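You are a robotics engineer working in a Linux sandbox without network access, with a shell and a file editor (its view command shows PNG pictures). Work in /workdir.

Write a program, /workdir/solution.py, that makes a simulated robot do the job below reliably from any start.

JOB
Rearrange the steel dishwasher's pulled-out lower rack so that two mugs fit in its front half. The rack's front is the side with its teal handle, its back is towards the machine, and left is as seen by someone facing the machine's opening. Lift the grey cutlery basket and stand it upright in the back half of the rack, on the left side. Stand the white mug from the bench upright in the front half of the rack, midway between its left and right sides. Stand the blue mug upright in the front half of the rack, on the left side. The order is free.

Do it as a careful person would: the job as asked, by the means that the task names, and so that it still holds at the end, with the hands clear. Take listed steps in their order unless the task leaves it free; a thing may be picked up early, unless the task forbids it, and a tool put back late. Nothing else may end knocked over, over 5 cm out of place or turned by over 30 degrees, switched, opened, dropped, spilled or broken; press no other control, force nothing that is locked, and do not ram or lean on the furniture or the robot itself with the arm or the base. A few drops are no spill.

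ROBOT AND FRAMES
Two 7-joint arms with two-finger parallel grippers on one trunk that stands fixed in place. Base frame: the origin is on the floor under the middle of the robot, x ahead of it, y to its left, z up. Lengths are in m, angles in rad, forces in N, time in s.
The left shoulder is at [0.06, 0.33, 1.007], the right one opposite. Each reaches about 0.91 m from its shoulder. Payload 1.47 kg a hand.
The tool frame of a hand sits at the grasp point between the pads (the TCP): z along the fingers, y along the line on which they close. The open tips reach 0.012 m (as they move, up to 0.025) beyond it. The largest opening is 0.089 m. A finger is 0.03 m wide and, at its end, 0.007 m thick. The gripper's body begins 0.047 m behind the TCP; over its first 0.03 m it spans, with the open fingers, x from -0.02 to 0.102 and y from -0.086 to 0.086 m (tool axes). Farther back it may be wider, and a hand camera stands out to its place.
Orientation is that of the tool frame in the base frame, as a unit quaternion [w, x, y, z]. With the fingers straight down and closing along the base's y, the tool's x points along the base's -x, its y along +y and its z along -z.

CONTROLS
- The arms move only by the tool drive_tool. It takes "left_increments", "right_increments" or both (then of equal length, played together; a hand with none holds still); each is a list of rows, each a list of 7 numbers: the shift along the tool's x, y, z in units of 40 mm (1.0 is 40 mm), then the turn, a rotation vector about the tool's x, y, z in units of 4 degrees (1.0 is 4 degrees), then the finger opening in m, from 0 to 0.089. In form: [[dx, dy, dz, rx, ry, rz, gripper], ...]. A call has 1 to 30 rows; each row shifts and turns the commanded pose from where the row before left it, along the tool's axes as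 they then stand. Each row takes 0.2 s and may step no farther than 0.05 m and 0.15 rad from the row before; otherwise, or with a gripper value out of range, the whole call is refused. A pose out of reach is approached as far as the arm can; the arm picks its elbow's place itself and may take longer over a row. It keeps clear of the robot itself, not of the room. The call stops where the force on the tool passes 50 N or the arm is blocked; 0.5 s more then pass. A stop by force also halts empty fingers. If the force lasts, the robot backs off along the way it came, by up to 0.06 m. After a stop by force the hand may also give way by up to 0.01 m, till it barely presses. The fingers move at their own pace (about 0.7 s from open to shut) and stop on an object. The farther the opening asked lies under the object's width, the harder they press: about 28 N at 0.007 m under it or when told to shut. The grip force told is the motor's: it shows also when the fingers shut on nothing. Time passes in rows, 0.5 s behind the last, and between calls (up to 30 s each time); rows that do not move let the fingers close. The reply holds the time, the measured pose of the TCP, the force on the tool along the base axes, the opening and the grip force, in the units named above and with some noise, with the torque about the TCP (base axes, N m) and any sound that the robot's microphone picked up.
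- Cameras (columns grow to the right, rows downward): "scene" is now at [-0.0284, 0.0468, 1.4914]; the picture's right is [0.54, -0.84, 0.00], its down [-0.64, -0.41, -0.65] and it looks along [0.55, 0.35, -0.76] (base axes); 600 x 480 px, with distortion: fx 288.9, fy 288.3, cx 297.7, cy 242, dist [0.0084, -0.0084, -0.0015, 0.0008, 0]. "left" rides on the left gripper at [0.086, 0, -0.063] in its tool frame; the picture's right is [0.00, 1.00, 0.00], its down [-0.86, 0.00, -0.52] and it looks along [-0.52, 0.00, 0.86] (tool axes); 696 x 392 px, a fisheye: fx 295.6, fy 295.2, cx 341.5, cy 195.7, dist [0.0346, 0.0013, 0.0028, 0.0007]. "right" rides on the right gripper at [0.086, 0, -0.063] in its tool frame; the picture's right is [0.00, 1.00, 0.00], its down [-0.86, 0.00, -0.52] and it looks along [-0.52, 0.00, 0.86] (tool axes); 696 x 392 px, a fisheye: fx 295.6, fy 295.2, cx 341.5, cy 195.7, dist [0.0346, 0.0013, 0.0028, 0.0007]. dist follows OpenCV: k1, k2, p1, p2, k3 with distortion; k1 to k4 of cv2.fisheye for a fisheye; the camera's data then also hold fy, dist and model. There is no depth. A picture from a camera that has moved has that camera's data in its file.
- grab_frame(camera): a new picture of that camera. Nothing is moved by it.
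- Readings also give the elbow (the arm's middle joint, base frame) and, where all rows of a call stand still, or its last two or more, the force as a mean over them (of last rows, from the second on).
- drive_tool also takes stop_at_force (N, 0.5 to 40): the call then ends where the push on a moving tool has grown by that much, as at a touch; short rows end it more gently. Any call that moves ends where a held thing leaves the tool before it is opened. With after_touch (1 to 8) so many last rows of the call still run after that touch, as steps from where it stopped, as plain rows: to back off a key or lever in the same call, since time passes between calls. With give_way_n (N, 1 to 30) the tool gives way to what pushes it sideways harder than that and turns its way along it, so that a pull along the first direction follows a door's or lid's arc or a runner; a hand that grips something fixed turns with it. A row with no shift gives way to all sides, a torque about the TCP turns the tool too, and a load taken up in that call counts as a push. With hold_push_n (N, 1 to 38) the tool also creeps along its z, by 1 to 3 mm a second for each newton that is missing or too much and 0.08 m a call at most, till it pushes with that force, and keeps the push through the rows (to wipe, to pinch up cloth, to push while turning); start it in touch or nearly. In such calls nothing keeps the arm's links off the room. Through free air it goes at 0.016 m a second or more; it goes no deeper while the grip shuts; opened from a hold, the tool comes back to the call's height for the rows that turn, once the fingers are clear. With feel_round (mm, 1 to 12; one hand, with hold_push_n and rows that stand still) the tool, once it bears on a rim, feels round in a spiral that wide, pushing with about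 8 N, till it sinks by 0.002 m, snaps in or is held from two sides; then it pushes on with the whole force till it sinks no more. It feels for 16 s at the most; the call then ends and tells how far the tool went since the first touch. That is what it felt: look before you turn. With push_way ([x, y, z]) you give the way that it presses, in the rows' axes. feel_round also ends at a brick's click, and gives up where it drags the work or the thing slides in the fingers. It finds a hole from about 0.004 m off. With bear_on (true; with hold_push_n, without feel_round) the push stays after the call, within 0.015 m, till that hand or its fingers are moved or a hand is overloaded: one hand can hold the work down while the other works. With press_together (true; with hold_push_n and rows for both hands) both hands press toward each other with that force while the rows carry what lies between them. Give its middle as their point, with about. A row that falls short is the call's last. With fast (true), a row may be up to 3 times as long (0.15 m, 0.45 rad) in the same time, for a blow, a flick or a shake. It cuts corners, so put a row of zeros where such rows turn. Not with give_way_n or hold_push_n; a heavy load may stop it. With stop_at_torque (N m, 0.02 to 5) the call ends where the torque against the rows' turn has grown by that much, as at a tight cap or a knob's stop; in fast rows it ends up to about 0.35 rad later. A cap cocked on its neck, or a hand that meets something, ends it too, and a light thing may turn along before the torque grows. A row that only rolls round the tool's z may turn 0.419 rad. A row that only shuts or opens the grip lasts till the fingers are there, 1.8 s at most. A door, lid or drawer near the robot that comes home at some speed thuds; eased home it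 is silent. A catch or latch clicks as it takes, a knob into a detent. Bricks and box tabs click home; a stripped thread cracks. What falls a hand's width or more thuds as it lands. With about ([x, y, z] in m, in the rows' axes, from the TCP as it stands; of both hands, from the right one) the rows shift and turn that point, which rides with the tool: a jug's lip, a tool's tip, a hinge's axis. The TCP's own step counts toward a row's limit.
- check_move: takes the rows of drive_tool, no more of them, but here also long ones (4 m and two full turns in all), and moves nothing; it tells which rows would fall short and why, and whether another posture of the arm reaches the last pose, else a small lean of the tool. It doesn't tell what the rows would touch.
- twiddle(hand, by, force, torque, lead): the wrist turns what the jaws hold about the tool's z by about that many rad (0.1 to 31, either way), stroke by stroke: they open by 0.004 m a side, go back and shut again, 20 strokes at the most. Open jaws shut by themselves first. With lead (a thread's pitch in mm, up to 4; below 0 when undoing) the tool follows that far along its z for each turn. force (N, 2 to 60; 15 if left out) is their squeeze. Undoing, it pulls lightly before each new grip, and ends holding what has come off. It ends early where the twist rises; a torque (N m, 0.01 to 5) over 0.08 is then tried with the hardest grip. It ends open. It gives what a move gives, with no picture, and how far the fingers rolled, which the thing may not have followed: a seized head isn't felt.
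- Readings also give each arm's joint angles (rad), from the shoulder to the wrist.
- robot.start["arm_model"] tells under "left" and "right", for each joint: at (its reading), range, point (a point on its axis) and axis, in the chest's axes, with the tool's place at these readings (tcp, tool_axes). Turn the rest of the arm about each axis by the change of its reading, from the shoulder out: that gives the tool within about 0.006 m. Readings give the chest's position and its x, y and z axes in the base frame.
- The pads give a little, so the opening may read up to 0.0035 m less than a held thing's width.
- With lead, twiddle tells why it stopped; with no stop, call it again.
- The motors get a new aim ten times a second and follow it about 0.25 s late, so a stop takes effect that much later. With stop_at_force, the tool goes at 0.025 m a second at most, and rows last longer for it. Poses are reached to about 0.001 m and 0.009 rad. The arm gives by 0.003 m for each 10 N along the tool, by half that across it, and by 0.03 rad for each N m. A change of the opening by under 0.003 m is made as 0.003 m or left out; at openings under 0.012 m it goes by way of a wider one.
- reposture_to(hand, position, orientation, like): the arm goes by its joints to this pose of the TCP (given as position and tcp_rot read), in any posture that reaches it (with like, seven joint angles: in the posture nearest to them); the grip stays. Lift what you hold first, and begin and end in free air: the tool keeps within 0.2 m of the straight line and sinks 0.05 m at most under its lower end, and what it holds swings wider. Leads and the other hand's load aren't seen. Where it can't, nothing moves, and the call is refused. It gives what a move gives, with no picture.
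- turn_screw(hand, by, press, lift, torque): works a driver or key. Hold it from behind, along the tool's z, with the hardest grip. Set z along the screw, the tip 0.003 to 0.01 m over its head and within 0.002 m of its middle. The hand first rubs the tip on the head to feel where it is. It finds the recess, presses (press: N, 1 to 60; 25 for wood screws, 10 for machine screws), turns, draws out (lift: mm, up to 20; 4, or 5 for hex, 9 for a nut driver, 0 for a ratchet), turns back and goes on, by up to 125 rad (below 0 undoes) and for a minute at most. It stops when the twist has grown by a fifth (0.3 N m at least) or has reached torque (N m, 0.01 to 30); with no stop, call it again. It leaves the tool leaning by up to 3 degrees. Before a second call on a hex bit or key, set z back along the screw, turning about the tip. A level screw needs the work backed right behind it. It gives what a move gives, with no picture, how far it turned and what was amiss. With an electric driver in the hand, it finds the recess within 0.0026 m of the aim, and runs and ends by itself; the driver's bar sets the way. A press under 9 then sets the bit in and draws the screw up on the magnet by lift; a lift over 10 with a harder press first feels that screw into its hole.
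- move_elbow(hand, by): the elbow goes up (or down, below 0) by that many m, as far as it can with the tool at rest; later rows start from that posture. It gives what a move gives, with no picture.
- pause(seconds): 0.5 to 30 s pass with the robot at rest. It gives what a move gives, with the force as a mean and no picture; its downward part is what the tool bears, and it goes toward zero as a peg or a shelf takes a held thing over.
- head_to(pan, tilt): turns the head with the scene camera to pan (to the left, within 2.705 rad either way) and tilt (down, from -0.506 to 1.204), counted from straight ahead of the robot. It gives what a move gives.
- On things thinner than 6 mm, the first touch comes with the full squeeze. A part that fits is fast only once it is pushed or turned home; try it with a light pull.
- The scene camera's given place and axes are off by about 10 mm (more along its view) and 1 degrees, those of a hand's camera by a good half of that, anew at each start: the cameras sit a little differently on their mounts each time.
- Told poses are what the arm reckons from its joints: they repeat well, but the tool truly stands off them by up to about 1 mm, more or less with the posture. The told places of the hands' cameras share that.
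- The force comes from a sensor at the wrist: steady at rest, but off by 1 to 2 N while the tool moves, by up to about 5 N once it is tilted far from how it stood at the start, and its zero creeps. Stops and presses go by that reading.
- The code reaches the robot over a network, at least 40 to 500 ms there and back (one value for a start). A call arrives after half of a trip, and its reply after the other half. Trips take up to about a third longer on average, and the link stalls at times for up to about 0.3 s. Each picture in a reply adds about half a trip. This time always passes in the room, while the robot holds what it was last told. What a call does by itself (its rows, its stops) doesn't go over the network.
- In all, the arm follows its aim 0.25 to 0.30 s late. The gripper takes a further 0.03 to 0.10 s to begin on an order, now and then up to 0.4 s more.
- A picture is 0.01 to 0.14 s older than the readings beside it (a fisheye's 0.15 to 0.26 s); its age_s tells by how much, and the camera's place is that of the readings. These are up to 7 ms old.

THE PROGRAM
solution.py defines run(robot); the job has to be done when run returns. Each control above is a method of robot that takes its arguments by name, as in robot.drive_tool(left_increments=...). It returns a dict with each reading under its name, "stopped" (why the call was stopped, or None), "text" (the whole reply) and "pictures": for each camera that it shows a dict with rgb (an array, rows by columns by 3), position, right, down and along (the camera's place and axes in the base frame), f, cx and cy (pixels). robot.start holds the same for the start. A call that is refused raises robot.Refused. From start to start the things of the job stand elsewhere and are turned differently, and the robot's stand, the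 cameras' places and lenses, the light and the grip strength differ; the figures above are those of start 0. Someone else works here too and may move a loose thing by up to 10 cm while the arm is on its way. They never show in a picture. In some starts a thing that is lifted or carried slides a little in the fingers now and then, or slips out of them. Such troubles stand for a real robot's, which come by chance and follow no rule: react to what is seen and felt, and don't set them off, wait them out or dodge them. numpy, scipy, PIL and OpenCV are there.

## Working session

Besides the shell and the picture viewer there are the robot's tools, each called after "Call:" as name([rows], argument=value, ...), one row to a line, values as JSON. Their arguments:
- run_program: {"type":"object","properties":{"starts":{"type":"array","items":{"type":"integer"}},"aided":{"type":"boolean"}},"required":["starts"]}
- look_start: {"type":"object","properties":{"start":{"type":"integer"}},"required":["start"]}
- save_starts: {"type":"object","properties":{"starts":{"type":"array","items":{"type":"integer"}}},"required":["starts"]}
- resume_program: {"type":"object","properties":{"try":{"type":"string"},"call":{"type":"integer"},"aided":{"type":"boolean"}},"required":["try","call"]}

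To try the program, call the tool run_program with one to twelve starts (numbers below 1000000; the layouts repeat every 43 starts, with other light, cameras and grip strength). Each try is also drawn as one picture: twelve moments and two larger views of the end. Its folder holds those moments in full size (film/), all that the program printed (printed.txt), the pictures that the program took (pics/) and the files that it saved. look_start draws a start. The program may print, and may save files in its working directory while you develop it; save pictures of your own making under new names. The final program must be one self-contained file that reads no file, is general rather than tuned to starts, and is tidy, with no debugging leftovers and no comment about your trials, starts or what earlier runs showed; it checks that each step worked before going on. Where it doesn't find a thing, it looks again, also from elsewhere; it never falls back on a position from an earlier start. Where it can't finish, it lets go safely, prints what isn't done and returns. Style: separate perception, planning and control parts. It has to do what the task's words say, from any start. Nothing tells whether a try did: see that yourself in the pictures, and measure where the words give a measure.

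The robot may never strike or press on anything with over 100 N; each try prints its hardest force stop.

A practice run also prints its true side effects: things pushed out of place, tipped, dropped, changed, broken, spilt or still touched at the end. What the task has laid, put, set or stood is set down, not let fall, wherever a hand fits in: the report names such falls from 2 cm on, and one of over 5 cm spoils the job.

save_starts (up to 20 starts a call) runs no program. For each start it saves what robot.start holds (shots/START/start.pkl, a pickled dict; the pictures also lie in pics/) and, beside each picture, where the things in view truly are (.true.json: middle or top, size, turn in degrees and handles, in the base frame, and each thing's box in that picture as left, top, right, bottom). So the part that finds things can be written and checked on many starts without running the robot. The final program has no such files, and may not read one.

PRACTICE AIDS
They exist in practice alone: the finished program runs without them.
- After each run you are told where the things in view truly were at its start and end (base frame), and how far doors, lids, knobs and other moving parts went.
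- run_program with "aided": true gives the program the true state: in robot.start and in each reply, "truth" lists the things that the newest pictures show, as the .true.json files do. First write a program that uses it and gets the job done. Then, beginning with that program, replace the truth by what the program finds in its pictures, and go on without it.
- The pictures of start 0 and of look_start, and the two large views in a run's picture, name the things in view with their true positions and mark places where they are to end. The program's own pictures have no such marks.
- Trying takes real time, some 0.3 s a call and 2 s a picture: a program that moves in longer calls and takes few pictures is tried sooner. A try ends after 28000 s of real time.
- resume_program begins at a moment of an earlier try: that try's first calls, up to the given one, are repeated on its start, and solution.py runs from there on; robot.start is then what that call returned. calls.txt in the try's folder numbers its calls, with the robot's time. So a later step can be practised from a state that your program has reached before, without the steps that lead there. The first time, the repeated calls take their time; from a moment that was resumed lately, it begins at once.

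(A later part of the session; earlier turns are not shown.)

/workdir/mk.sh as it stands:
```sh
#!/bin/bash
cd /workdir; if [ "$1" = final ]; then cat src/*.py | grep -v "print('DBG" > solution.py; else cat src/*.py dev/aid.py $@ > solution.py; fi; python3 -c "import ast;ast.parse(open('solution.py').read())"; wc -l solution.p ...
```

```bash
cd /workdir && sed -n 420,860p solution.py
```

```text
LEVEL_FREEDOM = (0.01, 0.01, 0.0, 0.0, 0.0, 0.03)


def plane_grid(half, step):
    steps = np.arange(-half, half, step)
    return np.stack(np.meshgrid(steps, steps, [0.0], indexing="ij"), -1)[:, :, 0]


def wire_direction(view, centre):
    """The direction, up to quarter turns, in which most strokes run round this point."""
    def order(yaw):
        plane = view.read(view.shade, Pose.upright(centre, yaw)(plane_grid(0.25, 0.002)))
        total = 0.0
        for rows in (plane, plane.T):
            ridges = np.nan_to_num(np.clip(2 * rows[2:-2] - rows[:-4] - rows[4:], -0.4, 0.4))
            total += (ridges.mean(axis=1) ** 2).sum()
        return total

    return max(np.radians(np.arange(0.0, 90.0)), key=order)


def handle_match(view, handle, pose):
    """How well a teal handle ends where it should; up to 1."""
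    ends, outward = pose(handle.points[[0, -1]]), np.outer([-1, 1], pose.R @ handle.along[0])
    within, beyond = (view.read(view.teal, ends + offsets[:, None, None] * outward)
                      for offsets in (np.linspace(-0.016, 0.0, 9), np.linspace(0.008, 0.024, 9)))
    return 2 * np.nan_to_num(mean_seen(np.minimum(within, 0.5)) - mean_seen(np.minimum(beyond, 0.5)))


def spot_rack(view):
    """The rack's rough pose from a picture that shows its teal handle and a part of its floor, or None."""
    grid = plane_grid(0.3, 0.005) + [*view.pose.p[:2], RACK_HEIGHT + RACK_HANDLE.points[0, 2]]
    teal = grid[view.read(view.teal, grid) > 0.5]
    if len(teal) < 30:
        return None
    centre = [*np.median(teal, axis=0)[:2], RACK_HEIGHT]
    yaw, choices = wire_direction(view, centre), []
    for quarter in range(4):
        frame = Pose.upright(centre, yaw + quarter * np.pi / 2) @ Pose([-RACK_END, 0.0, 0.0])
        for bar, guess in sweep(view, RACK_HANDLE, frame, (0.25, 0.25), view.teal, cap=0.8, step=0.003)[:4]:
            wires, pose = sweep(view, RACK_WIRES, guess, (0.024, 0.024), cap=0.15)[0]
            ends = max(handle_match(view, RACK_HANDLE, guess @ Pose([0.0, y, 0.0])) for y in (-0.012, 0.0, 0.012))
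            choices.append((max(wires, 0.0) * bar * (0.5 + max(ends, 0.0)), pose))
    score, pose = max(choices, key=lambda choice: choice[0])
    return pose if score > 0.14 else None


def survey_rack(views, rough):
    """Fits the rack and the camera's seat on the hand to pictures taken with the hand turned differently."""
    peaks = [sweep(view, RACK_WIRES, rough, (0.044, 0.044), cap=0.15) for view in views]
    fits = []
    for _, guess in peaks[0][:3]:
        shifted = []
        for view, choices in zip(views, peaks):
            near = next((pose for _, pose in choices if distance(pose, guess) < 0.028), guess)
            shifted.append(view.taken_from(view.pose.shifted(guess.p - near.p)))
        fits.append(align(shifted, RACK_WIRES, guess, LEVEL_FREEDOM, reaches=(0.007, 0.005, 0.003, 0.002),
                          mount_freedom=(0.006, 0.006, 0.006, 0.01, 0.01, 0.01)))
    return max(fits, key=lambda fit: fit.support)


def track_rack(view, rack):
    """The rack's pose now: it rolls along its rails at a light push."""
    rolled = best_of(sweep(view, RACK_WIRES, rack, (0.1, 0.0), cap=0.15))
    stayed, moved = (align([view], RACK_WIRES, guess, (0.005, 0.0, 0.0, 0.0, 0.0, 0.0)) for guess in (rack, rolled))
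    fit = moved if moved.support > stayed.support + 0.15 else stayed
    return fit.pose if fit.support > 0.45 and fit.coverage > 0.2 else rack


def find_basket(view, frame, half, yaws=(0.0,)):
    """The basket's pose within `half` of the frame's origin and turned by about one of `yaws`, or None."""
    guesses = []
    for yaw in yaws:
        rough = best_of(sweep(view, BASKET_HANDLE, frame @ Pose.upright((0, 0, 0), yaw), half, view.teal, cap=0.5))
        lids = view.without(rough(BASKET_HANDLE_SKIN))
        peaks = sweep(lids, BASKET_BARS, rough, (min(half[0], 0.032), 0.014), step=0.001)
        guesses += [(score + 0.2 * handle_match(view, BASKET_HANDLE, pose), pose) for score, pose in peaks[:4]]
    guess = best_of(guesses)
    lids = view.without(guess(BASKET_HANDLE_SKIN))
    fit = align([lids], BASKET_BARS, guess, (0.004, 0.004, 0.003, 0.01, 0.01, 0.08))
    teal = mean_seen(view.read(view.teal, fit.pose(BASKET_HANDLE.points)), 10)
    return fit.pose if fit.support > 0.6 and fit.coverage > 0.25 and teal > 0.4 else None


def track_held(view, lines, pose, tool, freedom, swings):
    """The fit of a held thing, or None. It may have slid down or swung between the pads, but hardly sideways."""
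    def likelihood(fit):
        sideways = (fit.pose.inverse()(tool.p) - pose.inverse()(tool.p))[:2]
        return fit.support - 25 * np.linalg.norm(sideways)

    guesses = [pose.shifted(-slide * UP) for slide in 0.008 * np.arange(5)]
    guesses += [tool.nudged([0, 0, 0, 0, swing, 0]) @ tool.inverse() @ pose.shifted(-0.004 * UP) for swing in swings]
    fits = [align([view], lines, guess, freedom, pivot=tool, reaches=(0.006, 0.004, 0.002)) for guess in guesses]
    fit = max(fits, key=likelihood)
    return fit if fit.support > 0.55 and fit.coverage > 0.2 else None


def track_basket(view, basket, tool):
    fit = track_held(view, BASKET_BARS, basket, tool, (0.01, 0.001, 0.01, 0.02, 0.15, 0.02), swings=(-0.12, 0.12))
    return basket if fit is None else fit.pose


def track_mug(view, mug, tool):
    """The pinch holds a mug's wall true, so only a slide along the fingers is taken from the picture."""
    fit = track_held(view, MUG_RIM, mug, tool, (0.0, 0.002, 0.01, 0.0, 0.0, 0.0), swings=())
    return mug if fit is None else mug.shifted((fit.pose.p - mug.p) @ tool.R[:, 2] * tool.R[:, 2])


def blueness(view, mug):
    """How blue the side of a mug is that faces the camera, its rim's edge included."""
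    wall = mug(MUG_BODY_SKIN)
    outward = unit((wall - mug.p) * [1, 1, 0])
    facing = (unit(view.pose.p - wall) * outward).sum(axis=1) > 0.15
    return mean_seen(view.read(view.blue, wall[facing]), 8) if facing.sum() > 8 else np.nan


def find_rims(view, frame, half):
    """Fits of the upright mugs that stand on the frame's plane within `half` of its origin."""
    fits = []
    for score, guess in sweep(view, MUG_RIM, frame, half)[:6]:
        if score > 0.15 and all(distance(guess, fit.pose) > 1.5 * MUG_RADIUS for fit in fits):
            fit = align([view], MUG_RIM, guess, (0.005, 0.005, 0.0, 0.0, 0.0, 0.0))
            if score > 0.35 * fit.coverage and fit.support > 0.5 and fit.coverage > 0.5:
                fits.append(fit)
    return fits


HANDLE_CONTRAST = {"white": 0.17, "blue": 0.12}


def turn_to_handle(view, mug, colour):
    """From a picture taken above a mug: its pose with x toward its handle, and whether one of this colour shows."""
    bearings = np.radians(np.arange(0.0, 360.0, 2.0))
    poses = [Pose.upright(mug.p, bearing) for bearing in bearings]
    layer = view.blue if colour == "blue" else view.white
    middle, left, right = (view.read(layer, np.array([pose(MUG_HANDLE_TOP + [0, y, 0]) for pose in poses]))
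                           for y in (0.0, 0.012, -0.012))
    contrast = np.nan_to_num(np.clip(middle - np.maximum(left, right), -0.2, 0.5)).mean(axis=1)
    contrast = gaussian_filter1d(contrast, 1.5, mode="wrap")
    return poses[contrast.argmax()], contrast.max() > HANDLE_CONTRAST[colour]


def find_neighbours(view, mug):
    """Points on the mugs and glasses that stand close to this mug, which is masked out of the view."""
    known, clouds = [mug], []
    for _, guess in sweep(view, GLASS_RIM, mug, (0.17, 0.17), cap=0.2)[:8]:
        fit = align([view], GLASS_RIM, guess, (0.005, 0.005, 0.0, 0.0, 0.0, 0.0))
        is_new = all(distance(fit.pose, pose) > 1.8 * MUG_RADIUS for pose in known)
        if is_new and fit.support > 0.6 and fit.coverage > 0.3:
            handles = [turn_to_handle(view, fit.pose, colour) for colour in HANDLE_CONTRAST]
            known.append(fit.pose)
            clouds += [fit.pose(MUG_BODY_SKIN), *(pose(MUG_HANDLE_SKIN) for pose, shows in handles if shows)]
    return clouds


def clutter_gauge(view, frame):
    """A function that tells what share of some points in the frame is seen over anything but bare bench."""
    smooth = cv2.GaussianBlur(view.shade, (0, 0), 0.8)
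    busy = ((np.hypot(*np.gradient(smooth)) > 0.035) | (view.colourful > 0.35)) * view.open
    busy = cv2.dilate(busy, np.ones((7, 7)))
    return lambda points: np.nan_to_num(view.read(busy, frame(points))).mean()


# ======================================================================================
# Planning
# ======================================================================================

# Heights above the rack's floor: of the empty tool, and of the foot of what it carries.
TRAVEL_Z = 0.27
MUG_CARRY_Z = 0.185
MUG_ARRIVAL_Z = 0.15
BASKET_CARRY_Z = 0.088
CLEAR_OF_MACHINE_X = 0.02
BASKET_GOAL = Pose([BASKET_SEATS_X["back"], -0.151, 0.0])
# The floor between the tine rows is too open for a mug; in front of the last row its wires lie close.
MUG_GOALS = {"white": np.array([0.196, 0.0, 0.0]), "blue": np.array([0.197, -0.155, 0.0])}
PINCH_DEPTH = 0.02
PINCH_OPENING = 0.034
RELEASE_OPENING = 0.024
MAX_ROLL = np.radians(146)
USUAL_JOINTS = np.array([0.0, 0.0, 0.0, 1.6, 0.0, 1.55, 0.0])
PARKING_POINT = np.array([0.33, -0.42, 1.15])
REST_POINT = np.array([0.52, 0.45, 1.15])
ELBOW_SWING = 0.8
FINGER_ROOM = 0.005


def bearing_from_shoulder(point):
    return np.arctan2(point[1] - SHOULDER[1], point[0] - SHOULDER[0])


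def wrist_roll(tool):
    """About how far the wrist's last joint is turned from its middle."""
    return wrap(tool.yaw - bearing_from_shoulder(tool.p) - 0.15)


def stretch(tool):
    """The distance from the shoulder to the wrist's middle."""
    axis = tool.R[:, 2]
    offset = tool.p - WRIST_BEHIND_TOOL * axis - SHOULDER
    return np.linalg.norm(offset - WRIST_OFFSET * unit(offset - (offset @ axis) * axis))


def in_reach(tool):
    return ARM_REACH[0] < stretch(tool) < ARM_REACH[1] and abs(wrist_roll(tool)) < MAX_ROLL


def eased(tool):
    """The pose with its fingers tipped away from the shoulder by as much as it takes to reach it."""
    axis = np.cross(unit((tool.p - SHOULDER) * [1, 1, 0]), UP)
    poses = [Pose(tool.p, turn(angle * axis) @ tool.R) for angle in np.arange(0.0, 0.6, 0.02)]
    return next((pose for pose in poses if stretch(pose) < ARM_REACH[1]), poses[-1])


def drawn_in(tool):
    """The pose shifted toward the shoulder by as much as it takes to reach it."""
    poses = [tool.shifted(by * unit((SHOULDER - tool.p) * [1, 1, 0])) for by in np.arange(0.0, 0.2, 0.005)]
    return next((pose for pose in poses if stretch(pose) < ARM_REACH[1] + 0.01), poses[-1])


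class ArmModel:
    """Works out postures of the left arm in which its elbow keeps off the machine."""

    def __init__(self, start):
        model, chest = start["arm_model"]["left"], np.array(start["chest position"])
        self.angles, self.limits = np.array(model["at"]), np.array(model["range"])
        self.points, self.axes = model["point"] + chest, unit(np.array(model["axis"]))
        self.tool = Pose(model["tcp"] + chest, Rotation.from_matrix(np.transpose(model["tool_axes"])).as_matrix())

    def tool_at(self, angles):
        moved = Pose()
        for point, R in zip(self.points, turn(self.axes * (angles - self.angles)[:, None])):
            moved = moved @ Pose(point - R @ point, R)
        return moved @ self.tool

    def posture(self, goal):
        """The joint angles that put the tool at the goal; the farther left, the more the elbow swings right."""
        bearing = bearing_from_shoulder(goal.p)

        def misses(angles):
            error = goal.inverse() @ self.tool_at(angles)
            swing = np.clip(bearing, 0.0, ELBOW_SWING) * np.sin(2 * np.arctan(angles[1] / 0.3))
            return np.r_[5 * error.p, turn_vector(error.R), 0.05 * (angles[2] + swing)]

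        guess = USUAL_JOINTS + [-bearing, 0, 0, 0, 0, 0, wrist_roll(goal)]
        low, high = (self.limits + [0.05, -0.05]).T
        return least_squares(misses, np.clip(guess, low, high), bounds=(low, high), xtol=1e-4).x

    def stations(self, start, goal, halvings=4):
        """Poses and postures on the straight way, so close that the tool hardly leaves it between them."""
        joints = self.posture(goal)
        if halvings == 0 or abs(joints - self.posture(start))[:6].max() < 0.36:
            return [(goal, joints)]
        middle = between(start, goal, 0.5)
        return self.stations(start, middle, halvings - 1) + self.stations(middle, goal, halvings - 1)


LOOKOUTS = [eased(Pose.fingers_down(point, np.radians(yaw), lean)) for point, yaw, lean in (
    ((0.52, 0.55, 1.2), 0, 0.3), ((0.45, 0.65, 1.2), 30, 0.35),
    ((0.47, 0.6, 1.2), 75, 0.35), ((0.55, 0.4, 1.2), 20, 0.3))]

# A search is a place to look from and the level regions (centre, half size) to scan, in the rack's frame.
# A basket that has slipped may rest on the tips of the tines, and a mug in the rack or on the door under it.
OVER_TINES = [(Pose([BASKET_SEATS_X[half], 0.0, 0.0]), (SLOT_PLAY, 0.2)) for half in ("front", "back")]
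ON_TINES = [(Pose(TINE_HEIGHT * UP), (0.16, 0.2))]
ON_BENCH = [(Pose([0.25, -0.5, BENCH_Z]), (0.3, 0.34))]
IN_RACK = [(Pose([0.11, 0.0, z]), (0.12, 0.23)) for z in (0.0, DOOR_Z)]
BASKET_SEARCHES = [(place, OVER_TINES + ON_TINES)
                   for place in ((0.13, -0.04), (0.11, -0.15), (0.13, 0.05), (0.05, -0.08))]
MUG_SEARCHES = ([(place, ON_BENCH) for place in ((0.28, -0.54), (0.28, -0.42), (0.3, -0.7), (0.18, -0.5))]
                + [(place, IN_RACK) for place in ((0.16, -0.15), (0.16, 0.0))])


def survey_poses(rack):
    """Views of the rack's floor with the hand turned three ways; the last one is above the basket."""
    return [eased(rack @ Pose.fingers_down(point, np.radians(yaw), lean)) for point, yaw, lean in (
        ((0.11, -0.16, 0.31), 0, 0.0), ((0.12, -0.15, 0.31), 90, 0.0),
        ((0.12, -0.15, 0.31), 180, 0.35), ((0.15, -0.04, 0.31), 180, 0.4))]


def view_from_above(point, rack, start):
    """A tool pose that holds the camera at this point, looking down, and is easy to reach from the start."""
    choices = []
    for yaw in np.radians(np.arange(0, 360, 10)):
        tool = Pose.fingers_down(point, yaw, 0.4)
        tool = tool.shifted(-tool.R @ CAMERA_IN_TOOL)
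        wrist = tool([0, 0, -WRIST_BEHIND_TOOL])
        strain = (max(0.0, stretch(tool) - 0.58) + max(0.0, 0.42 - np.linalg.norm((wrist - SHOULDER)[:2]))
                  + max(0.0, CLEAR_OF_MACHINE_X - rack.inverse()(wrist)[0]))
        if abs(wrist_roll(tool)) < MAX_ROLL - 0.2:
            choices.append((-100 * strain - abs(wrist_roll(tool) - wrist_roll(start)), tool))
    return eased(best_of(choices))


def basket_grip(basket, rack):
    """The basket's pose with x toward the rack's front, and the tool on its handle in that frame.

    The hand leans back so that the wrist keeps away from the machine.
    """
    if abs(wrap(basket.yaw - rack.yaw)) > np.pi / 2:
        basket = basket @ Pose.upright((0, 0, 0), np.pi)
    return basket, basket.inverse() @ eased(basket @ Pose.fingers_down((0.0, 0.0, 0.2), np.pi, 0.17))


def basket_route(basket):
    """The basket's poses up and along the tine rows until it is free; and on, to the left and then back."""
    sideways = np.clip(BASKET_GOAL.p[1] - basket.p[1], -0.09, 0.09)
    rise = BASKET_CARRY_Z - basket.p[2]
    lift = [basket.shifted([0.0, 0.1 * sideways, 0.012]), basket.shifted([0.0, sideways, rise])]
    corner = Pose([min(basket.p[0], 0.07), BASKET_GOAL.p[1] + 0.015, BASKET_CARRY_Z + 0.01])
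    return lift, [corner, BASKET_GOAL.shifted(BASKET_CARRY_Z * UP)]


def mug_lift(tool, mug):
    """Tool poses that take the mug up above the things on the bench and the rack's side."""
    top = RACK_HEIGHT + MUG_CARRY_Z - mug.p[2]
    return [drawn_in(tool.shifted(height * UP)) for height in (min(0.06, top), top)]


def mug_route(goal):
    """The mug's poses in over the rack's side, and on behind its handle."""
    return [Pose([0.16, -0.2, MUG_CARRY_Z], goal.R), Pose([0.16, goal.p[1], MUG_ARRIVAL_Z], goal.R)]


def room_for(boxes, pose, obstacles):
    """The least gap between boxes that come straight down to this pose and the obstacle points."""
    near = obstacles[np.linalg.norm((obstacles - pose.p)[:, :2], axis=1) < 0.16]
    lowered = np.vstack([near - drop * UP for drop in np.arange(0.0, 0.2, 0.04)])
    return gap_to_boxes(pose.inverse()(lowered), boxes)


def wall_pinch(bearing, side):
    """The tool on a mug's wall, one finger inside and one outside, in the mug's frame."""
    place = Pose.upright((0, 0, 0), bearing)([MUG_PINCH_RADIUS, 0.0, MUG_HEIGHT - PINCH_DEPTH])
    return Pose.fingers_down(place, bearing + side * np.pi / 2)


@dataclass
class MugPlan:
    grip: Pose    # the tool in the mug's frame
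    goal: Pose    # the mug in the rack's frame
    score: float


def merit(room):
    """The first centimetre of room counts most."""
    return min(room, 0.02) + 3 * min(room, 0.012)


class MugPlanner:
    """Chooses where to pinch a mug's wall and which way the mug is to face. It works in the rack's frame.

    `standing` holds points on the things round about, and pinches near the poses in `refused` are left out.
    `clutter` tells for some points what share of them is not seen over bare bench.
    """

    PINCHES = [wall_pinch(bearing, side) for bearing, side in product(np.radians(np.arange(70, 291, 10)), (-1, 1))]
    FINGERS = box_skin((-0.02, -0.035, -0.01), (0.02, 0.035, 0.02), 0.007)

    def __init__(self, colour, rack, standing, refused, clutter):
        self.rack, self.refused, self.clutter = rack, refused, clutter
        self.obstacles = np.vstack([RACK_SKIN, *standing])
        self.placings = list(self._placings(colour))

    def _placings(self, colour):
        """For each pinch, the best way to stand the mug at its goal, with the handle away from the other mug."""
        place = MUG_GOALS[colour]
        away = unit(2 * place - sum(MUG_GOALS.values()))
        goals = [Pose.upright(place, yaw) for yaw in np.radians(np.arange(0, 360, 10))]
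        handle_rooms = [room_for([MUG_HANDLE_BOX], goal, self.obstacles) for goal in goals]
        for grip in self.PINCHES:
            plans = []
            for goal, handle_room in zip(goals, handle_rooms):
                above = goal.shifted([-0.015, 0.0, MUG_ARRIVAL_Z + 0.02])
                if handle_room > FINGER_ROOM and all(in_reach(self.rack @ pose @ grip) for pose in (goal, above)):
                    hand_room = room_for(hand_boxes(RELEASE_OPENING), goal @ grip, self.obstacles)
                    if hand_room > FINGER_ROOM:
                        liking = 0.008 * goal.R[:, 0] @ away - 0.1 * abs(grip.p[1])
                        plans.append(MugPlan(grip, goal, merit(handle_room) + merit(hand_room) + liking))
            if plans:
                yield max(plans, key=lambda plan: plan.score)

    def _room(self, mug, grip):
        tool = mug @ grip
        if not in_reach(self.rack @ tool) or any(distance(self.rack @ tool, pose) < 0.025 for pose in self.refused):
            return -1.0
        return room_for(hand_boxes(PINCH_OPENING), tool, self.obstacles)

    def direct(self, mug, least_room=FINGER_ROOM):
        """The best plan that takes the mug to its goal in one grip, or None."""
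        rooms = [(self._room(mug, plan.grip), plan) for plan in self.placings]
        choices = [(plan.score + merit(room) + 0.5 * min(stretch(self.rack @ mug @ plan.grip), 0.2)
                    - 0.04 * self.clutter((mug @ plan.grip)(self.FINGERS)), plan)
                   for room, plan in rooms if room > least_room]
        return best_of(choices) if choices else None

    def _mug_room(self, mug):
        """The gaps round a mug's wall and round its handle."""
        beside = self.obstacles[self.obstacles[:, 2] < mug.p[2] + MUG_HEIGHT + 0.02]
        wall_room = np.linalg.norm((beside - mug.p)[:, :2], axis=1).min() - MUG_RADIUS
        return np.array([wall_room, room_for([MUG_HANDLE_BOX], mug, self.obstacles)])

    def _short_moves(self, mug):
        """Ways of shifting and turning a mug a little, the shortest and clearest first."""
        moves = []
        for x, y, yaw in product(0.02 * np.arange(-2, 4), 0.02 * np.arange(-3, 3), np.pi / 6 * np.arange(-4, 5)):
            way = [Pose.upright(mug.p + share * np.array([x, y, 0.0]), mug.yaw + share * yaw)
                   for share in (0.25, 0.5, 0.75, 1.0)]
            clutter = self.clutter(np.vstack([pose(MUG_SKIN) for pose in way]))
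            moves.append((clutter + np.hypot(x, y) + 0.02 * abs(yaw), way))
        return sorted(moves, key=lambda move: move[0])

    def aside(self, mug):
        """A short move on the bench after which there is a direct plan, or None."""
        grips = [grip for grip in self.PINCHES if self._room(mug, grip) > FINGER_ROOM]
        needed = np.minimum(self._mug_room(mug), 2 * FINGER_ROOM) - 0.001
        for cost, way in self._short_moves(mug) if grips else ():
            if all((self._mug_room(pose) > needed).all() for pose in way) and self.direct(way[-1], 3 * FINGER_ROOM):
                rooms = [min(self._room(pose, grip) for pose in [mug, *way]) for grip in grips]
                if max(rooms) > FINGER_ROOM:
                    return MugPlan(grips[np.argmax(rooms)], way[-1], -cost)
        return None


# ======================================================================================
# Control
# ======================================================================================

class Hand:
    """One arm with its gripper."""

    ROW_SHIFT, ROW_TURN = 0.04, np.radians(4.0)
    MAX_ROWS, MAX_TURN = 30, 0.135

    def __init__(self, robot, side):
        self.robot, self.side = robot, side
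        self.reading = robot.start
        self.order = FULL_OPENING
        self.trail = []    # the poses and postures that it has left by `reposture`

    @property
```

```bash
cd /workdir && sed -n 860,1280p solution.py
```

```text
    @property
    def pose(self):
        w, x, y, z = self.reading[self.side + "_tcp_rot"]
        return Pose(self.reading[self.side + "_position"], Rotation.from_quat([x, y, z, w]).as_matrix())

    @property
    def opening(self):
        return self.reading[self.side + "_gripper_width"]

    @property
    def joints(self):
        return np.array(self.reading[self.side + "_joint angles"])

    def look(self, mount=np.zeros(6)):
        self.reading = {**self.reading, **self.robot.grab_frame(camera=self.side)}
        return hand_view(self.reading["pictures"][self.side], self.pose, self.opening, mount)

    def move(self, *path, step=0.04):
        """Goes through free air and comes to rest at the last pose."""
        goal = path[-1]
        self._drive(self._rows(path, step) + self._still(2))
        if distance(self.pose, goal) > 0.003:
            self._drive(self._rows([goal], step) + self._still(2))
        if distance(self.pose, goal) > 0.012:
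            raise Trouble("the arm fell short")

    def feel(self, *path, force=5.0):
        """Goes slowly along the path and tells whether a touch stopped it."""
        return self._drive(self._rows(path, 0.01) + self._still(1), stop_at_force=force)

    def swing_elbow(self, joints):
        """Brings the arm step by step into this posture while the tool keeps its pose."""
        pose, start = self.pose, self.joints
        for like in np.linspace(start, joints, int(abs(joints - start).max() / 0.4 + 1.5))[1:]:
            self.reposture(pose, like)

    def roll_wrist(self, angle):
        """Turns the last joint alone to this angle."""
        change = angle - self.joints[6]
        if abs(change) > 0.2:
            self.reposture(self.pose.nudged([0, 0, 0, 0, 0, -change]), np.r_[self.joints[:6], angle])

    def set_opening(self, opening):
        self.order = opening
        self._drive(self._still(1))

    def reposture(self, pose, like):
        self.trail.append((self.pose, self.joints))
        x, y, z, w = Rotation.from_matrix(pose.R).as_quat().tolist()
        self._call(self.robot.reposture_to, hand=self.side, position=pose.p.tolist(),
                   orientation=[w, x, y, z], like=like.tolist())

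    def retrace(self):
        """Goes back along the trail to where it began."""
        for pose, joints in self.trail[::-1]:
            self.reposture(pose, joints)
        self.trail = []

    def _still(self, count):
        return [[0.0] * 6 + [self.order]] * count

    def _rows(self, path, step):
        poses = [self.pose, *in_steps(self.pose, path, step, self.MAX_TURN)]
        changes = [before.inverse() @ after for before, after in zip(poses, poses[1:])]
        return [[*(change.p / self.ROW_SHIFT).tolist(), *(turn_vector(change.R) / self.ROW_TURN).tolist(), self.order]
                for change in changes]

    def _drive(self, rows, **options):
        parts = (rows[first:first + self.MAX_ROWS] for first in range(0, len(rows), self.MAX_ROWS))
        return any(self._call(self.robot.drive_tool, **{self.side + "_increments": part}, **options) for part in parts)

    def _call(self, control, **arguments):
        """Returns True at the touch asked for; any other stop is a trouble."""
        try:
            self.reading = control(**arguments)
        except self.robot.Refused as refusal:
            raise Trouble(f"a move was refused: {refusal}") from refusal
        stopped = self.reading["stopped"]
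        if stopped and "as much as was asked" not in stopped:
            raise Trouble(stopped)
        return bool(stopped)


# ======================================================================================
# The job
# ======================================================================================

@dataclass
class Kind:
    """How a kind of thing is seen and held."""
    lines: Lines
    skin: np.ndarray
    track: Callable
    approach_opening: float
    release_opening: float
    held_widths: tuple
    hover: float


BASKET = Kind(BASKET_BARS, np.vstack([BASKET_BODY_SKIN, BASKET_HANDLE_SKIN]), track_basket,
              approach_opening=0.06, release_opening=0.06, held_widths=(0.013, 0.025), hover=0.05)
MUG = Kind(MUG_RIM, MUG_SKIN, track_mug,
           approach_opening=PINCH_OPENING, release_opening=RELEASE_OPENING, held_widths=(0.003, 0.012), hover=0.07)
STEPS = {"basket": "the cutlery basket does not stand at the back left of the rack",
         "white": "the white mug does not stand at the front middle of the rack",
         "blue": "the blue mug does not stand at the front left of the rack"}
TRIES = 6


class Job:
    def __init__(self, robot):
        self.robot = robot
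        self.hand = Hand(robot, "left")
        self.arm = ArmModel(robot.start)
        self.mount = np.zeros(6)
        self.rack = None
        self.tries = dict.fromkeys(STEPS, 0)
        self.standing = {}    # what is known to stand at its goal, with its pose in the rack's frame
        self.refused = []     # pinches at which the fingers met something
        self.held = None      # the kind of thing in the fingers
        self.grip = None      # the tool in the held thing's frame
        self.origin = None    # where the held thing stood

    # ---- moving about

    def look(self):
        return self.hand.look(self.mount)

    def go(self, *path):
        """Goes straight through free air from posture to posture, which keeps the elbow where it belongs."""
        self.hand.swing_elbow(self.arm.posture(self.hand.pose))
        for goal in path:
            for pose, joints in self.arm.stations(self.hand.pose, goal):
                self.hand.reposture(pose, joints)

    def roll_and_go(self, *path):
        self.hand.roll_wrist(self.arm.posture(path[0])[6])
        self.go(*path)

    def way_up(self):
        """Straight up to a free height, then out from under the machine's top."""
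        way = [self.hand.pose, self.hand.pose.shifted(max(0.0, RACK_HEIGHT + TRAVEL_Z - self.hand.pose.p[2]) * UP)]
        if self.rack is not None:
            inside = CLEAR_OF_MACHINE_X - self.rack.inverse()(self.hand.pose.p)[0]
            way.append(way[-1].shifted(max(0.0, inside) * self.rack.R[:, 0]))
        return [eased(pose) for before, pose in zip(way, way[1:]) if distance(before, pose) > 0.005]

    def rise(self):
        self.go(*self.way_up())

    def withdraw(self, height):
        """Exactly straight up from among the things."""
        self.hand.move(eased(self.hand.pose.shifted(height * UP)), step=0.025)

    def rest(self):
        """Takes the empty hand up and clear of everything."""
        rest = Pose.fingers_down(REST_POINT, bearing_from_shoulder(REST_POINT) + wrist_roll(self.hand.pose))
        self.hand.move(*self.way_up(), rest)

    def travel(self, goal):
        """Takes the empty hand over everything to a pose."""
        start, path = self.hand.pose, [goal]
        if np.linalg.norm((goal.p - start.p)[:2]) > 0.08 or min(start.p[2], goal.p[2]) < RACK_HEIGHT + 0.2:
            self.rise()
            if goal.p[2] < RACK_HEIGHT + TRAVEL_Z - 0.005:
                path.insert(0, eased(goal.shifted((RACK_HEIGHT + TRAVEL_Z - goal.p[2]) * UP)))
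        self.roll_and_go(*path)

    def look_down_from(self, point):
        self.travel(view_from_above(point, self.rack, self.hand.pose))
        return self.look()

    # ---- the rack

    def survey(self, rough):
        views = []
        for pose in survey_poses(rough):
            self.travel(pose)
            views.append(self.look())
        return survey_rack(views, rough)

    def find_rack(self):
        """Spots the rack from high up, then measures it from close by."""
        other_hand = Hand(self.robot, "right")
        other_hand.move(Pose(PARKING_POINT, other_hand.pose.R))
        self.rest()
        for lookout in LOOKOUTS:
            self.rack = None
            self.roll_and_go(lookout)
            self.rack = spot_rack(self.look())
            if self.rack is not None:
                fit = self.survey(self.rack)
                if fit.support > 0.35 and distance(fit.pose, self.rack) < 0.05:
                    self.rack, self.mount = fit.pose, fit.mount
                    return
                self.rest()
        raise Trouble("the rack was not found")

    def in_rack(self):
        """Points on the things that stand at their goals, in the rack's frame."""
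        return [pose((BASKET if name == "basket" else MUG).skin) for name, pose in self.standing.items()]

    # ---- taking and putting

    def confirm(self, kind, pose):
        fit = align([self.look()], kind.lines, pose, (0.005, 0.005, 0.002, 0.0, 0.0, 0.03 * (kind is BASKET)))
        seen = Pose([*fit.pose.p[:2], pose.p[2]], fit.pose.R)
        if fit.support < 0.5 or distance(seen, pose) > 0.007:
            raise Trouble("it is no longer where it was seen")
        return seen

    def take(self, kind, pose, grip):
        """Comes down on a thing and grips it, looking before each step whether it is still there."""
        self.hand.set_opening(kind.approach_opening)
        self.travel(eased((pose @ grip).shifted(kind.hover * UP)))
        pose = self.confirm(kind, pose)
        try:
            if self.hand.feel((pose @ grip).shifted(0.7 * kind.hover * UP), pose @ grip):
                self.refused.append(pose @ grip)
                raise Trouble("the fingers met something on their way down")
            pose = self.confirm(kind, pose)
            self.hand.set_opening(0.0)
            if not kind.held_widths[0] < self.hand.opening < kind.held_widths[1]:
                raise Trouble("the fingers did not close on it")
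        except Trouble:
            self.hand.set_opening(kind.approach_opening)
            self.withdraw(kind.hover)
            raise
        self.held, self.origin = kind, pose
        self.grip = grip if kind is MUG else pose.inverse() @ self.hand.pose
        self.hand.trail = []

    def held_pose(self):
        return self.hand.pose @ self.grip.inverse()

    def still_holding(self):
        return self.held is not None and self.hand.opening > self.held.held_widths[0]

    def review_hold(self):
        """Sees anew how the thing sits in the fingers; returns the view of what lies round it."""
        view = self.look()
        if not self.still_holding():
            raise Trouble("it slipped out of the fingers")
        self.grip = self.held.track(view, self.held_pose(), self.hand.pose).inverse() @ self.hand.pose
        return view.without(self.held_pose()(self.held.skin))

    def tool_for(self, pose, shift=(0.0, 0.0, 0.0)):
        """The tool's pose that brings the held thing to this pose in the rack's frame."""
        return self.rack @ pose.shifted(shift) @ self.grip

    def carry(self, route):
        """Carries the held thing through these poses in the rack's frame, making up for what it has slid."""
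        for pose in route:
            self.review_hold()
            self.go(drawn_in(self.tool_for(pose)))

    def let_go(self):
        kind, self.held = self.held, None
        self.hand.set_opening(kind.release_opening)
        self.withdraw(kind.hover)

    def lower(self, goal, height):
        """Lowers the held thing from this height above the goal (in the rack's frame) and lets go once it stands."""
        for forward in (0.0, -0.004, 0.004):
            self.rack = track_rack(self.review_hold(), self.rack)
            touched = self.hand.feel(*(self.tool_for(goal, [forward, 0.0, z]) for z in (height, -0.012)))
            self.rack = track_rack(self.review_hold(), self.rack)
            pose = self.rack.inverse() @ self.held_pose()
            if touched and pose.tilt < 0.08 and (abs(pose.p - goal.p) < [0.008, 0.012, 0.015]).all():
                self.let_go()
                return
            self.withdraw(max(0.0, goal.p[2] + height - pose.p[2]))
        raise Trouble("it would not stand at its place")

    def take_back(self):
        """Stands the held thing where it came from."""
        if self.hand.trail:
            self.withdraw(max(0.0, self.hand.trail[-1][0].p[2] - self.hand.pose.p[2]))
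            self.hand.retrace()
        self.lower(self.rack.inverse() @ self.origin, BASKET_CARRY_Z if self.held is BASKET else MUG.hover)

    def free_hand(self):
        """After a trouble: sets down what is still held, where it came from if that can be done."""
        try:
            if self.still_holding():
                self.take_back()
        except Trouble as trouble:
            print(f"taking it back: {trouble}")
            if self.still_holding():
                self.hand.feel(self.hand.pose.shifted(-0.3 * UP))
        if self.held:
            self.let_go()

    # ---- the basket

    def locate_basket(self):
        for place, regions in BASKET_SEARCHES:
            self.travel(eased(self.rack @ Pose.fingers_down((*place, 0.32), np.pi, 0.35)))
            view = self.look()
            for centre, half in regions:
                basket = find_basket(view, self.rack @ centre, half, np.radians([0, -4, 4]))
                if basket is not None:
                    return basket
        raise Trouble("it was not found")

    def move_basket(self):
        self.take(BASKET, *basket_grip(self.locate_basket(), self.rack))
        lift, carry = basket_route(self.rack.inverse() @ self.held_pose())
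        self.hand.move(*map(self.tool_for, lift), step=0.02)
        self.carry(carry)
        self.lower(BASKET_GOAL, 0.082)

    def check_basket(self):
        self.travel(eased(self.rack @ Pose.fingers_down((0.04, BASKET_GOAL.p[1], 0.3), np.pi, 0.6)))
        basket = find_basket(self.look(), self.rack @ BASKET_GOAL, (SLOT_PLAY, 0.07))
        if basket is not None:
            pose = self.rack.inverse() @ basket
            if pose.tilt < 0.1 and (abs(pose.p - BASKET_GOAL.p) < [0.02, 0.04, 0.012]).all():
                return pose
        return None

    # ---- the mugs

    def inspect_mug(self, colour, rough):
        """Looks from straight above; returns the mug's pose (None if it is gone) and whether it has this colour."""
        view = self.look_down_from([*rough.p[:2], max(rough.p[2] + 0.39, RACK_HEIGHT + 0.27)])
        rims = find_rims(view, rough, (0.02, 0.02))
        return turn_to_handle(view, rims[0].pose, colour) if rims else (None, False)

    def locate_mug(self, colour):
        for place, regions in MUG_SEARCHES:
            view = self.look_down_from(self.rack([*place, 0.37]))
            for rim in (rim for centre, half in regions for rim in find_rims(view, self.rack @ centre, half)):
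                blue = blueness(view, rim.pose)
                if np.isnan(blue) or (blue > 0.35) == (colour == "blue"):
                    mug, has_colour = self.inspect_mug(colour, rim.pose)
                    if has_colour:
                        return mug
        raise Trouble("it was not found")

    def shift_mug(self, mug, plan):
        """Moves a mug a little on the bench, to where the fingers have room for the right pinch."""
        if plan is None:
            raise Trouble("there is no room for the fingers")
        self.take(MUG, mug, plan.grip)
        self.hand.move(self.hand.pose.shifted(0.015 * UP), self.tool_for(plan.goal, 0.015 * UP), step=0.015)
        self.lower(plan.goal, 0.012)

    def move_mug(self, colour):
        mug = self.locate_mug(colour)
        view = self.look().without(mug(MUG_BODY_SKIN), mug(MUG_HANDLE_SKIN))
        neighbours = [self.rack.inverse()(cloud) for cloud in find_neighbours(view, mug)]
        clutter = clutter_gauge(view, self.rack)
        planner = MugPlanner(colour, self.rack, self.in_rack() + neighbours, self.refused, clutter)
        plan = planner.direct(self.rack.inverse() @ mug)
        if plan is None:
            self.shift_mug(mug, planner.aside(self.rack.inverse() @ mug))
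            return
        self.take(MUG, mug, plan.grip)
        self.withdraw(MUG.hover)
        self.go(*mug_lift(self.hand.pose, self.held_pose()))
        route = mug_route(plan.goal)
        self.hand.roll_wrist(self.arm.posture(self.tool_for(route[0]))[6])
        self.carry(route)
        self.rack = track_rack(self.review_hold(), self.rack)
        self.hand.move(self.tool_for(plan.goal, [-0.008, 0.0, 0.1]), step=0.03)
        self.lower(plan.goal, 0.085)

    def check_mug(self, colour):
        mug, _ = self.inspect_mug(colour, self.rack @ Pose(MUG_GOALS[colour]))
        return None if mug is None else self.rack.inverse() @ mug

    # ---- all of it

    def move(self, name):
        self.move_basket() if name == "basket" else self.move_mug(name)

    def check(self, name):
        self.standing.pop(name, None)
        pose = self.check_basket() if name == "basket" else self.check_mug(name)
        if pose is not None:
            self.standing[name] = pose

    def attempt(self, name):
        """One try at a step and a look at what came of it; after a trouble the hand is freed."""
        for part in (self.move, self.check):
            try:
                part(name)
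            except Trouble as trouble:
                print(f"{name}: {trouble}")
                self.free_hand()

    def next_step(self):
        """The basket comes first, since it stands where the mugs are to go; the mugs take turns of two tries."""
        waiting = [name for name in STEPS if name not in self.standing]
        ready = [name for name in (["basket"] if "basket" in waiting else waiting) if self.tries[name] < TRIES]
        return min(ready, key=lambda name: self.tries[name] // 2, default=None)

    def do(self):
        self.find_rack()
        for name in iter(self.next_step, None):
            self.tries[name] += 1
            self.attempt(name)
            if len(self.standing) == len(STEPS):
                for other in STEPS:
                    if other != name:
                        self.check(other)


def run(robot):
    job = Job(robot)
    for part in (job.do, job.free_hand, job.rest):
        try:
            part()
        except Trouble as trouble:
            print(f"stopped: {trouble}")
    for name, complaint in STEPS.items():
        if name not in job.standing:
            print(f"Not done: {complaint}.")
```

```bash
cd /workdir && ./mk.sh && cat dev/aid.py | head -80
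```

```text
1353 solution.py

# ---- development layer
import pickle as _pk
np.set_printoptions(suppress=True, precision=4, linewidth=200)
_LOG = []; _JOB = []; _LAST = [{}]
def _true_things(reading):
    out = []
    for t in reading.get('truth', []) or []:
        if t['name'] == 'mug': out.append(('mug', Pose.upright([*t['centre'][:2], t['foot_top_z'][0]], np.radians(t['yaw'])) @ Pose([-0.019, 0, 0]), t))
        if t['name'] == 'cutlery basket': out.append(('basket', Pose.upright([*t['centre'][:2], t['foot_top_z'][0]], np.radians(t['yaw'])), t))
        if t['name'].endswith('lower rack'): out.append(('rack', Pose.upright([*t['centre'][:2], 0.837], np.radians(-15)) @ Pose([-0.0495, 0, 0]), t))
    return out
def _err(tag, kind, pose):
    if pose is None: print('ERR', tag, kind, None); return
    c = [(distance(p, pose), p, t) for k, p, t in _true_things(_LAST[0]) if k == kind]
    if c:
        _, p, t = min(c, key=lambda x: x[0])
        print('ERR', tag, kind, (1000 * (pose.p - p.p)).round(1), 'yaw', round(np.degrees(wrap(pose.yaw - p.yaw)), 1), 'tilt', round(np.degrees(pose.tilt), 1), t.get('tilt'))
_init = Job.__init__
def _i(self, robot): _init(self, robot); _JOB.append(self)
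Job.__init__ = _i
_look = Hand.look
def _l(self, mount=np.zeros(6)):
    import sys
    v = _look(self, mount); f = sys._getframe(1); names = []
    while f and len(names) < 4: names.append(f.f_code.co_name); f = f.f_back
    j = _JOB[0]; r = {**self.reading, **_LAST[0]}; pk = lambda p: None if p is None else (p.p, p.R)
    tag = '<'.join(n for n in names if n not in ('look', 'look_down_from') and not n.startswith('_'))
    _LOG.append(dict(tag=tag, t=r['time_s'], pic={k: x for k, x in r['pictures'][self.side].items()}, tool=pk(self.pose), opening=self.opening, mount=mount, rack=pk(j.rack), grip=pk(j.grip), truth=r.get('truth')))
    print('LOOK', len(_LOG) - 1, tag, r['time_s'], 'q', r['left_joint angles'], 'w', self.opening)
    return v
Hand.look = _l
_drv = Hand._call
def _d(self, rows, **o):
    try: return _drv(self, rows, **o)
    finally:
        if self.reading['stopped'] and 'as was asked' not in self.reading['stopped']:
            print('STOP', self.reading['time_s'], self.reading['stopped'], (_JOB[0].rack.inverse() @ self.pose).p if _JOB[0].rack else None, self.reading['left_joint angles'])
Hand._call = _d
def _wrap(name, after):
    f = getattr(Job, name)
    def g(self, *a, **k):
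        r = f(self, *a, **k); after(self, r, *a); return r
    setattr(Job, name, g)
_wrap('find_rack', lambda s, r: (_err('survey', 'rack', s.rack), print('mount', s.mount)))
_wrap('locate_basket', lambda s, r: _err('locate', 'basket', r))
_wrap('inspect_mug', lambda s, r, *a: _err('inspect', 'mug', r[0]))
_wrap('confirm', lambda s, r, k, p: _err('confirm', 'mug' if k is MUG else 'basket', r))
_wrap('review_hold', lambda s, r: (_err('held', 'mug' if s.held is MUG else 'basket', s.held_pose()), print('GRIP', s.grip.p, np.degrees(s.grip.tilt).round(1))))
_run = run
import builtins as _b
_LINES = []
def print(*a):
    line = ' '.join(map(str, a)).replace('np.float64', '').replace('np.float32', '')
    _LINES.append(line)
    if not line.startswith(('DBG', 'LOOK', 'ERR', 'GRIP', 'mount')) or line.startswith(('DBG aside',)): _b.print(line)
def run(robot):
    class R:
        def __getattr__(s, n): return getattr(robot, n)
        def grab_frame(s, **k): _LAST[0] = robot.grab_frame(**k); return _LAST[0]
    try: _run(R())
    finally:
        for e in _LOG: e['pic']['rgb'] = cv2.imencode('.png', np.asarray(e['pic']['rgb']))[1]
        _pk.dump(_LOG, open('log.pkl', 'wb')); open('all.txt', 'w').write('\n'.join(_LINES) + '\n')
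```

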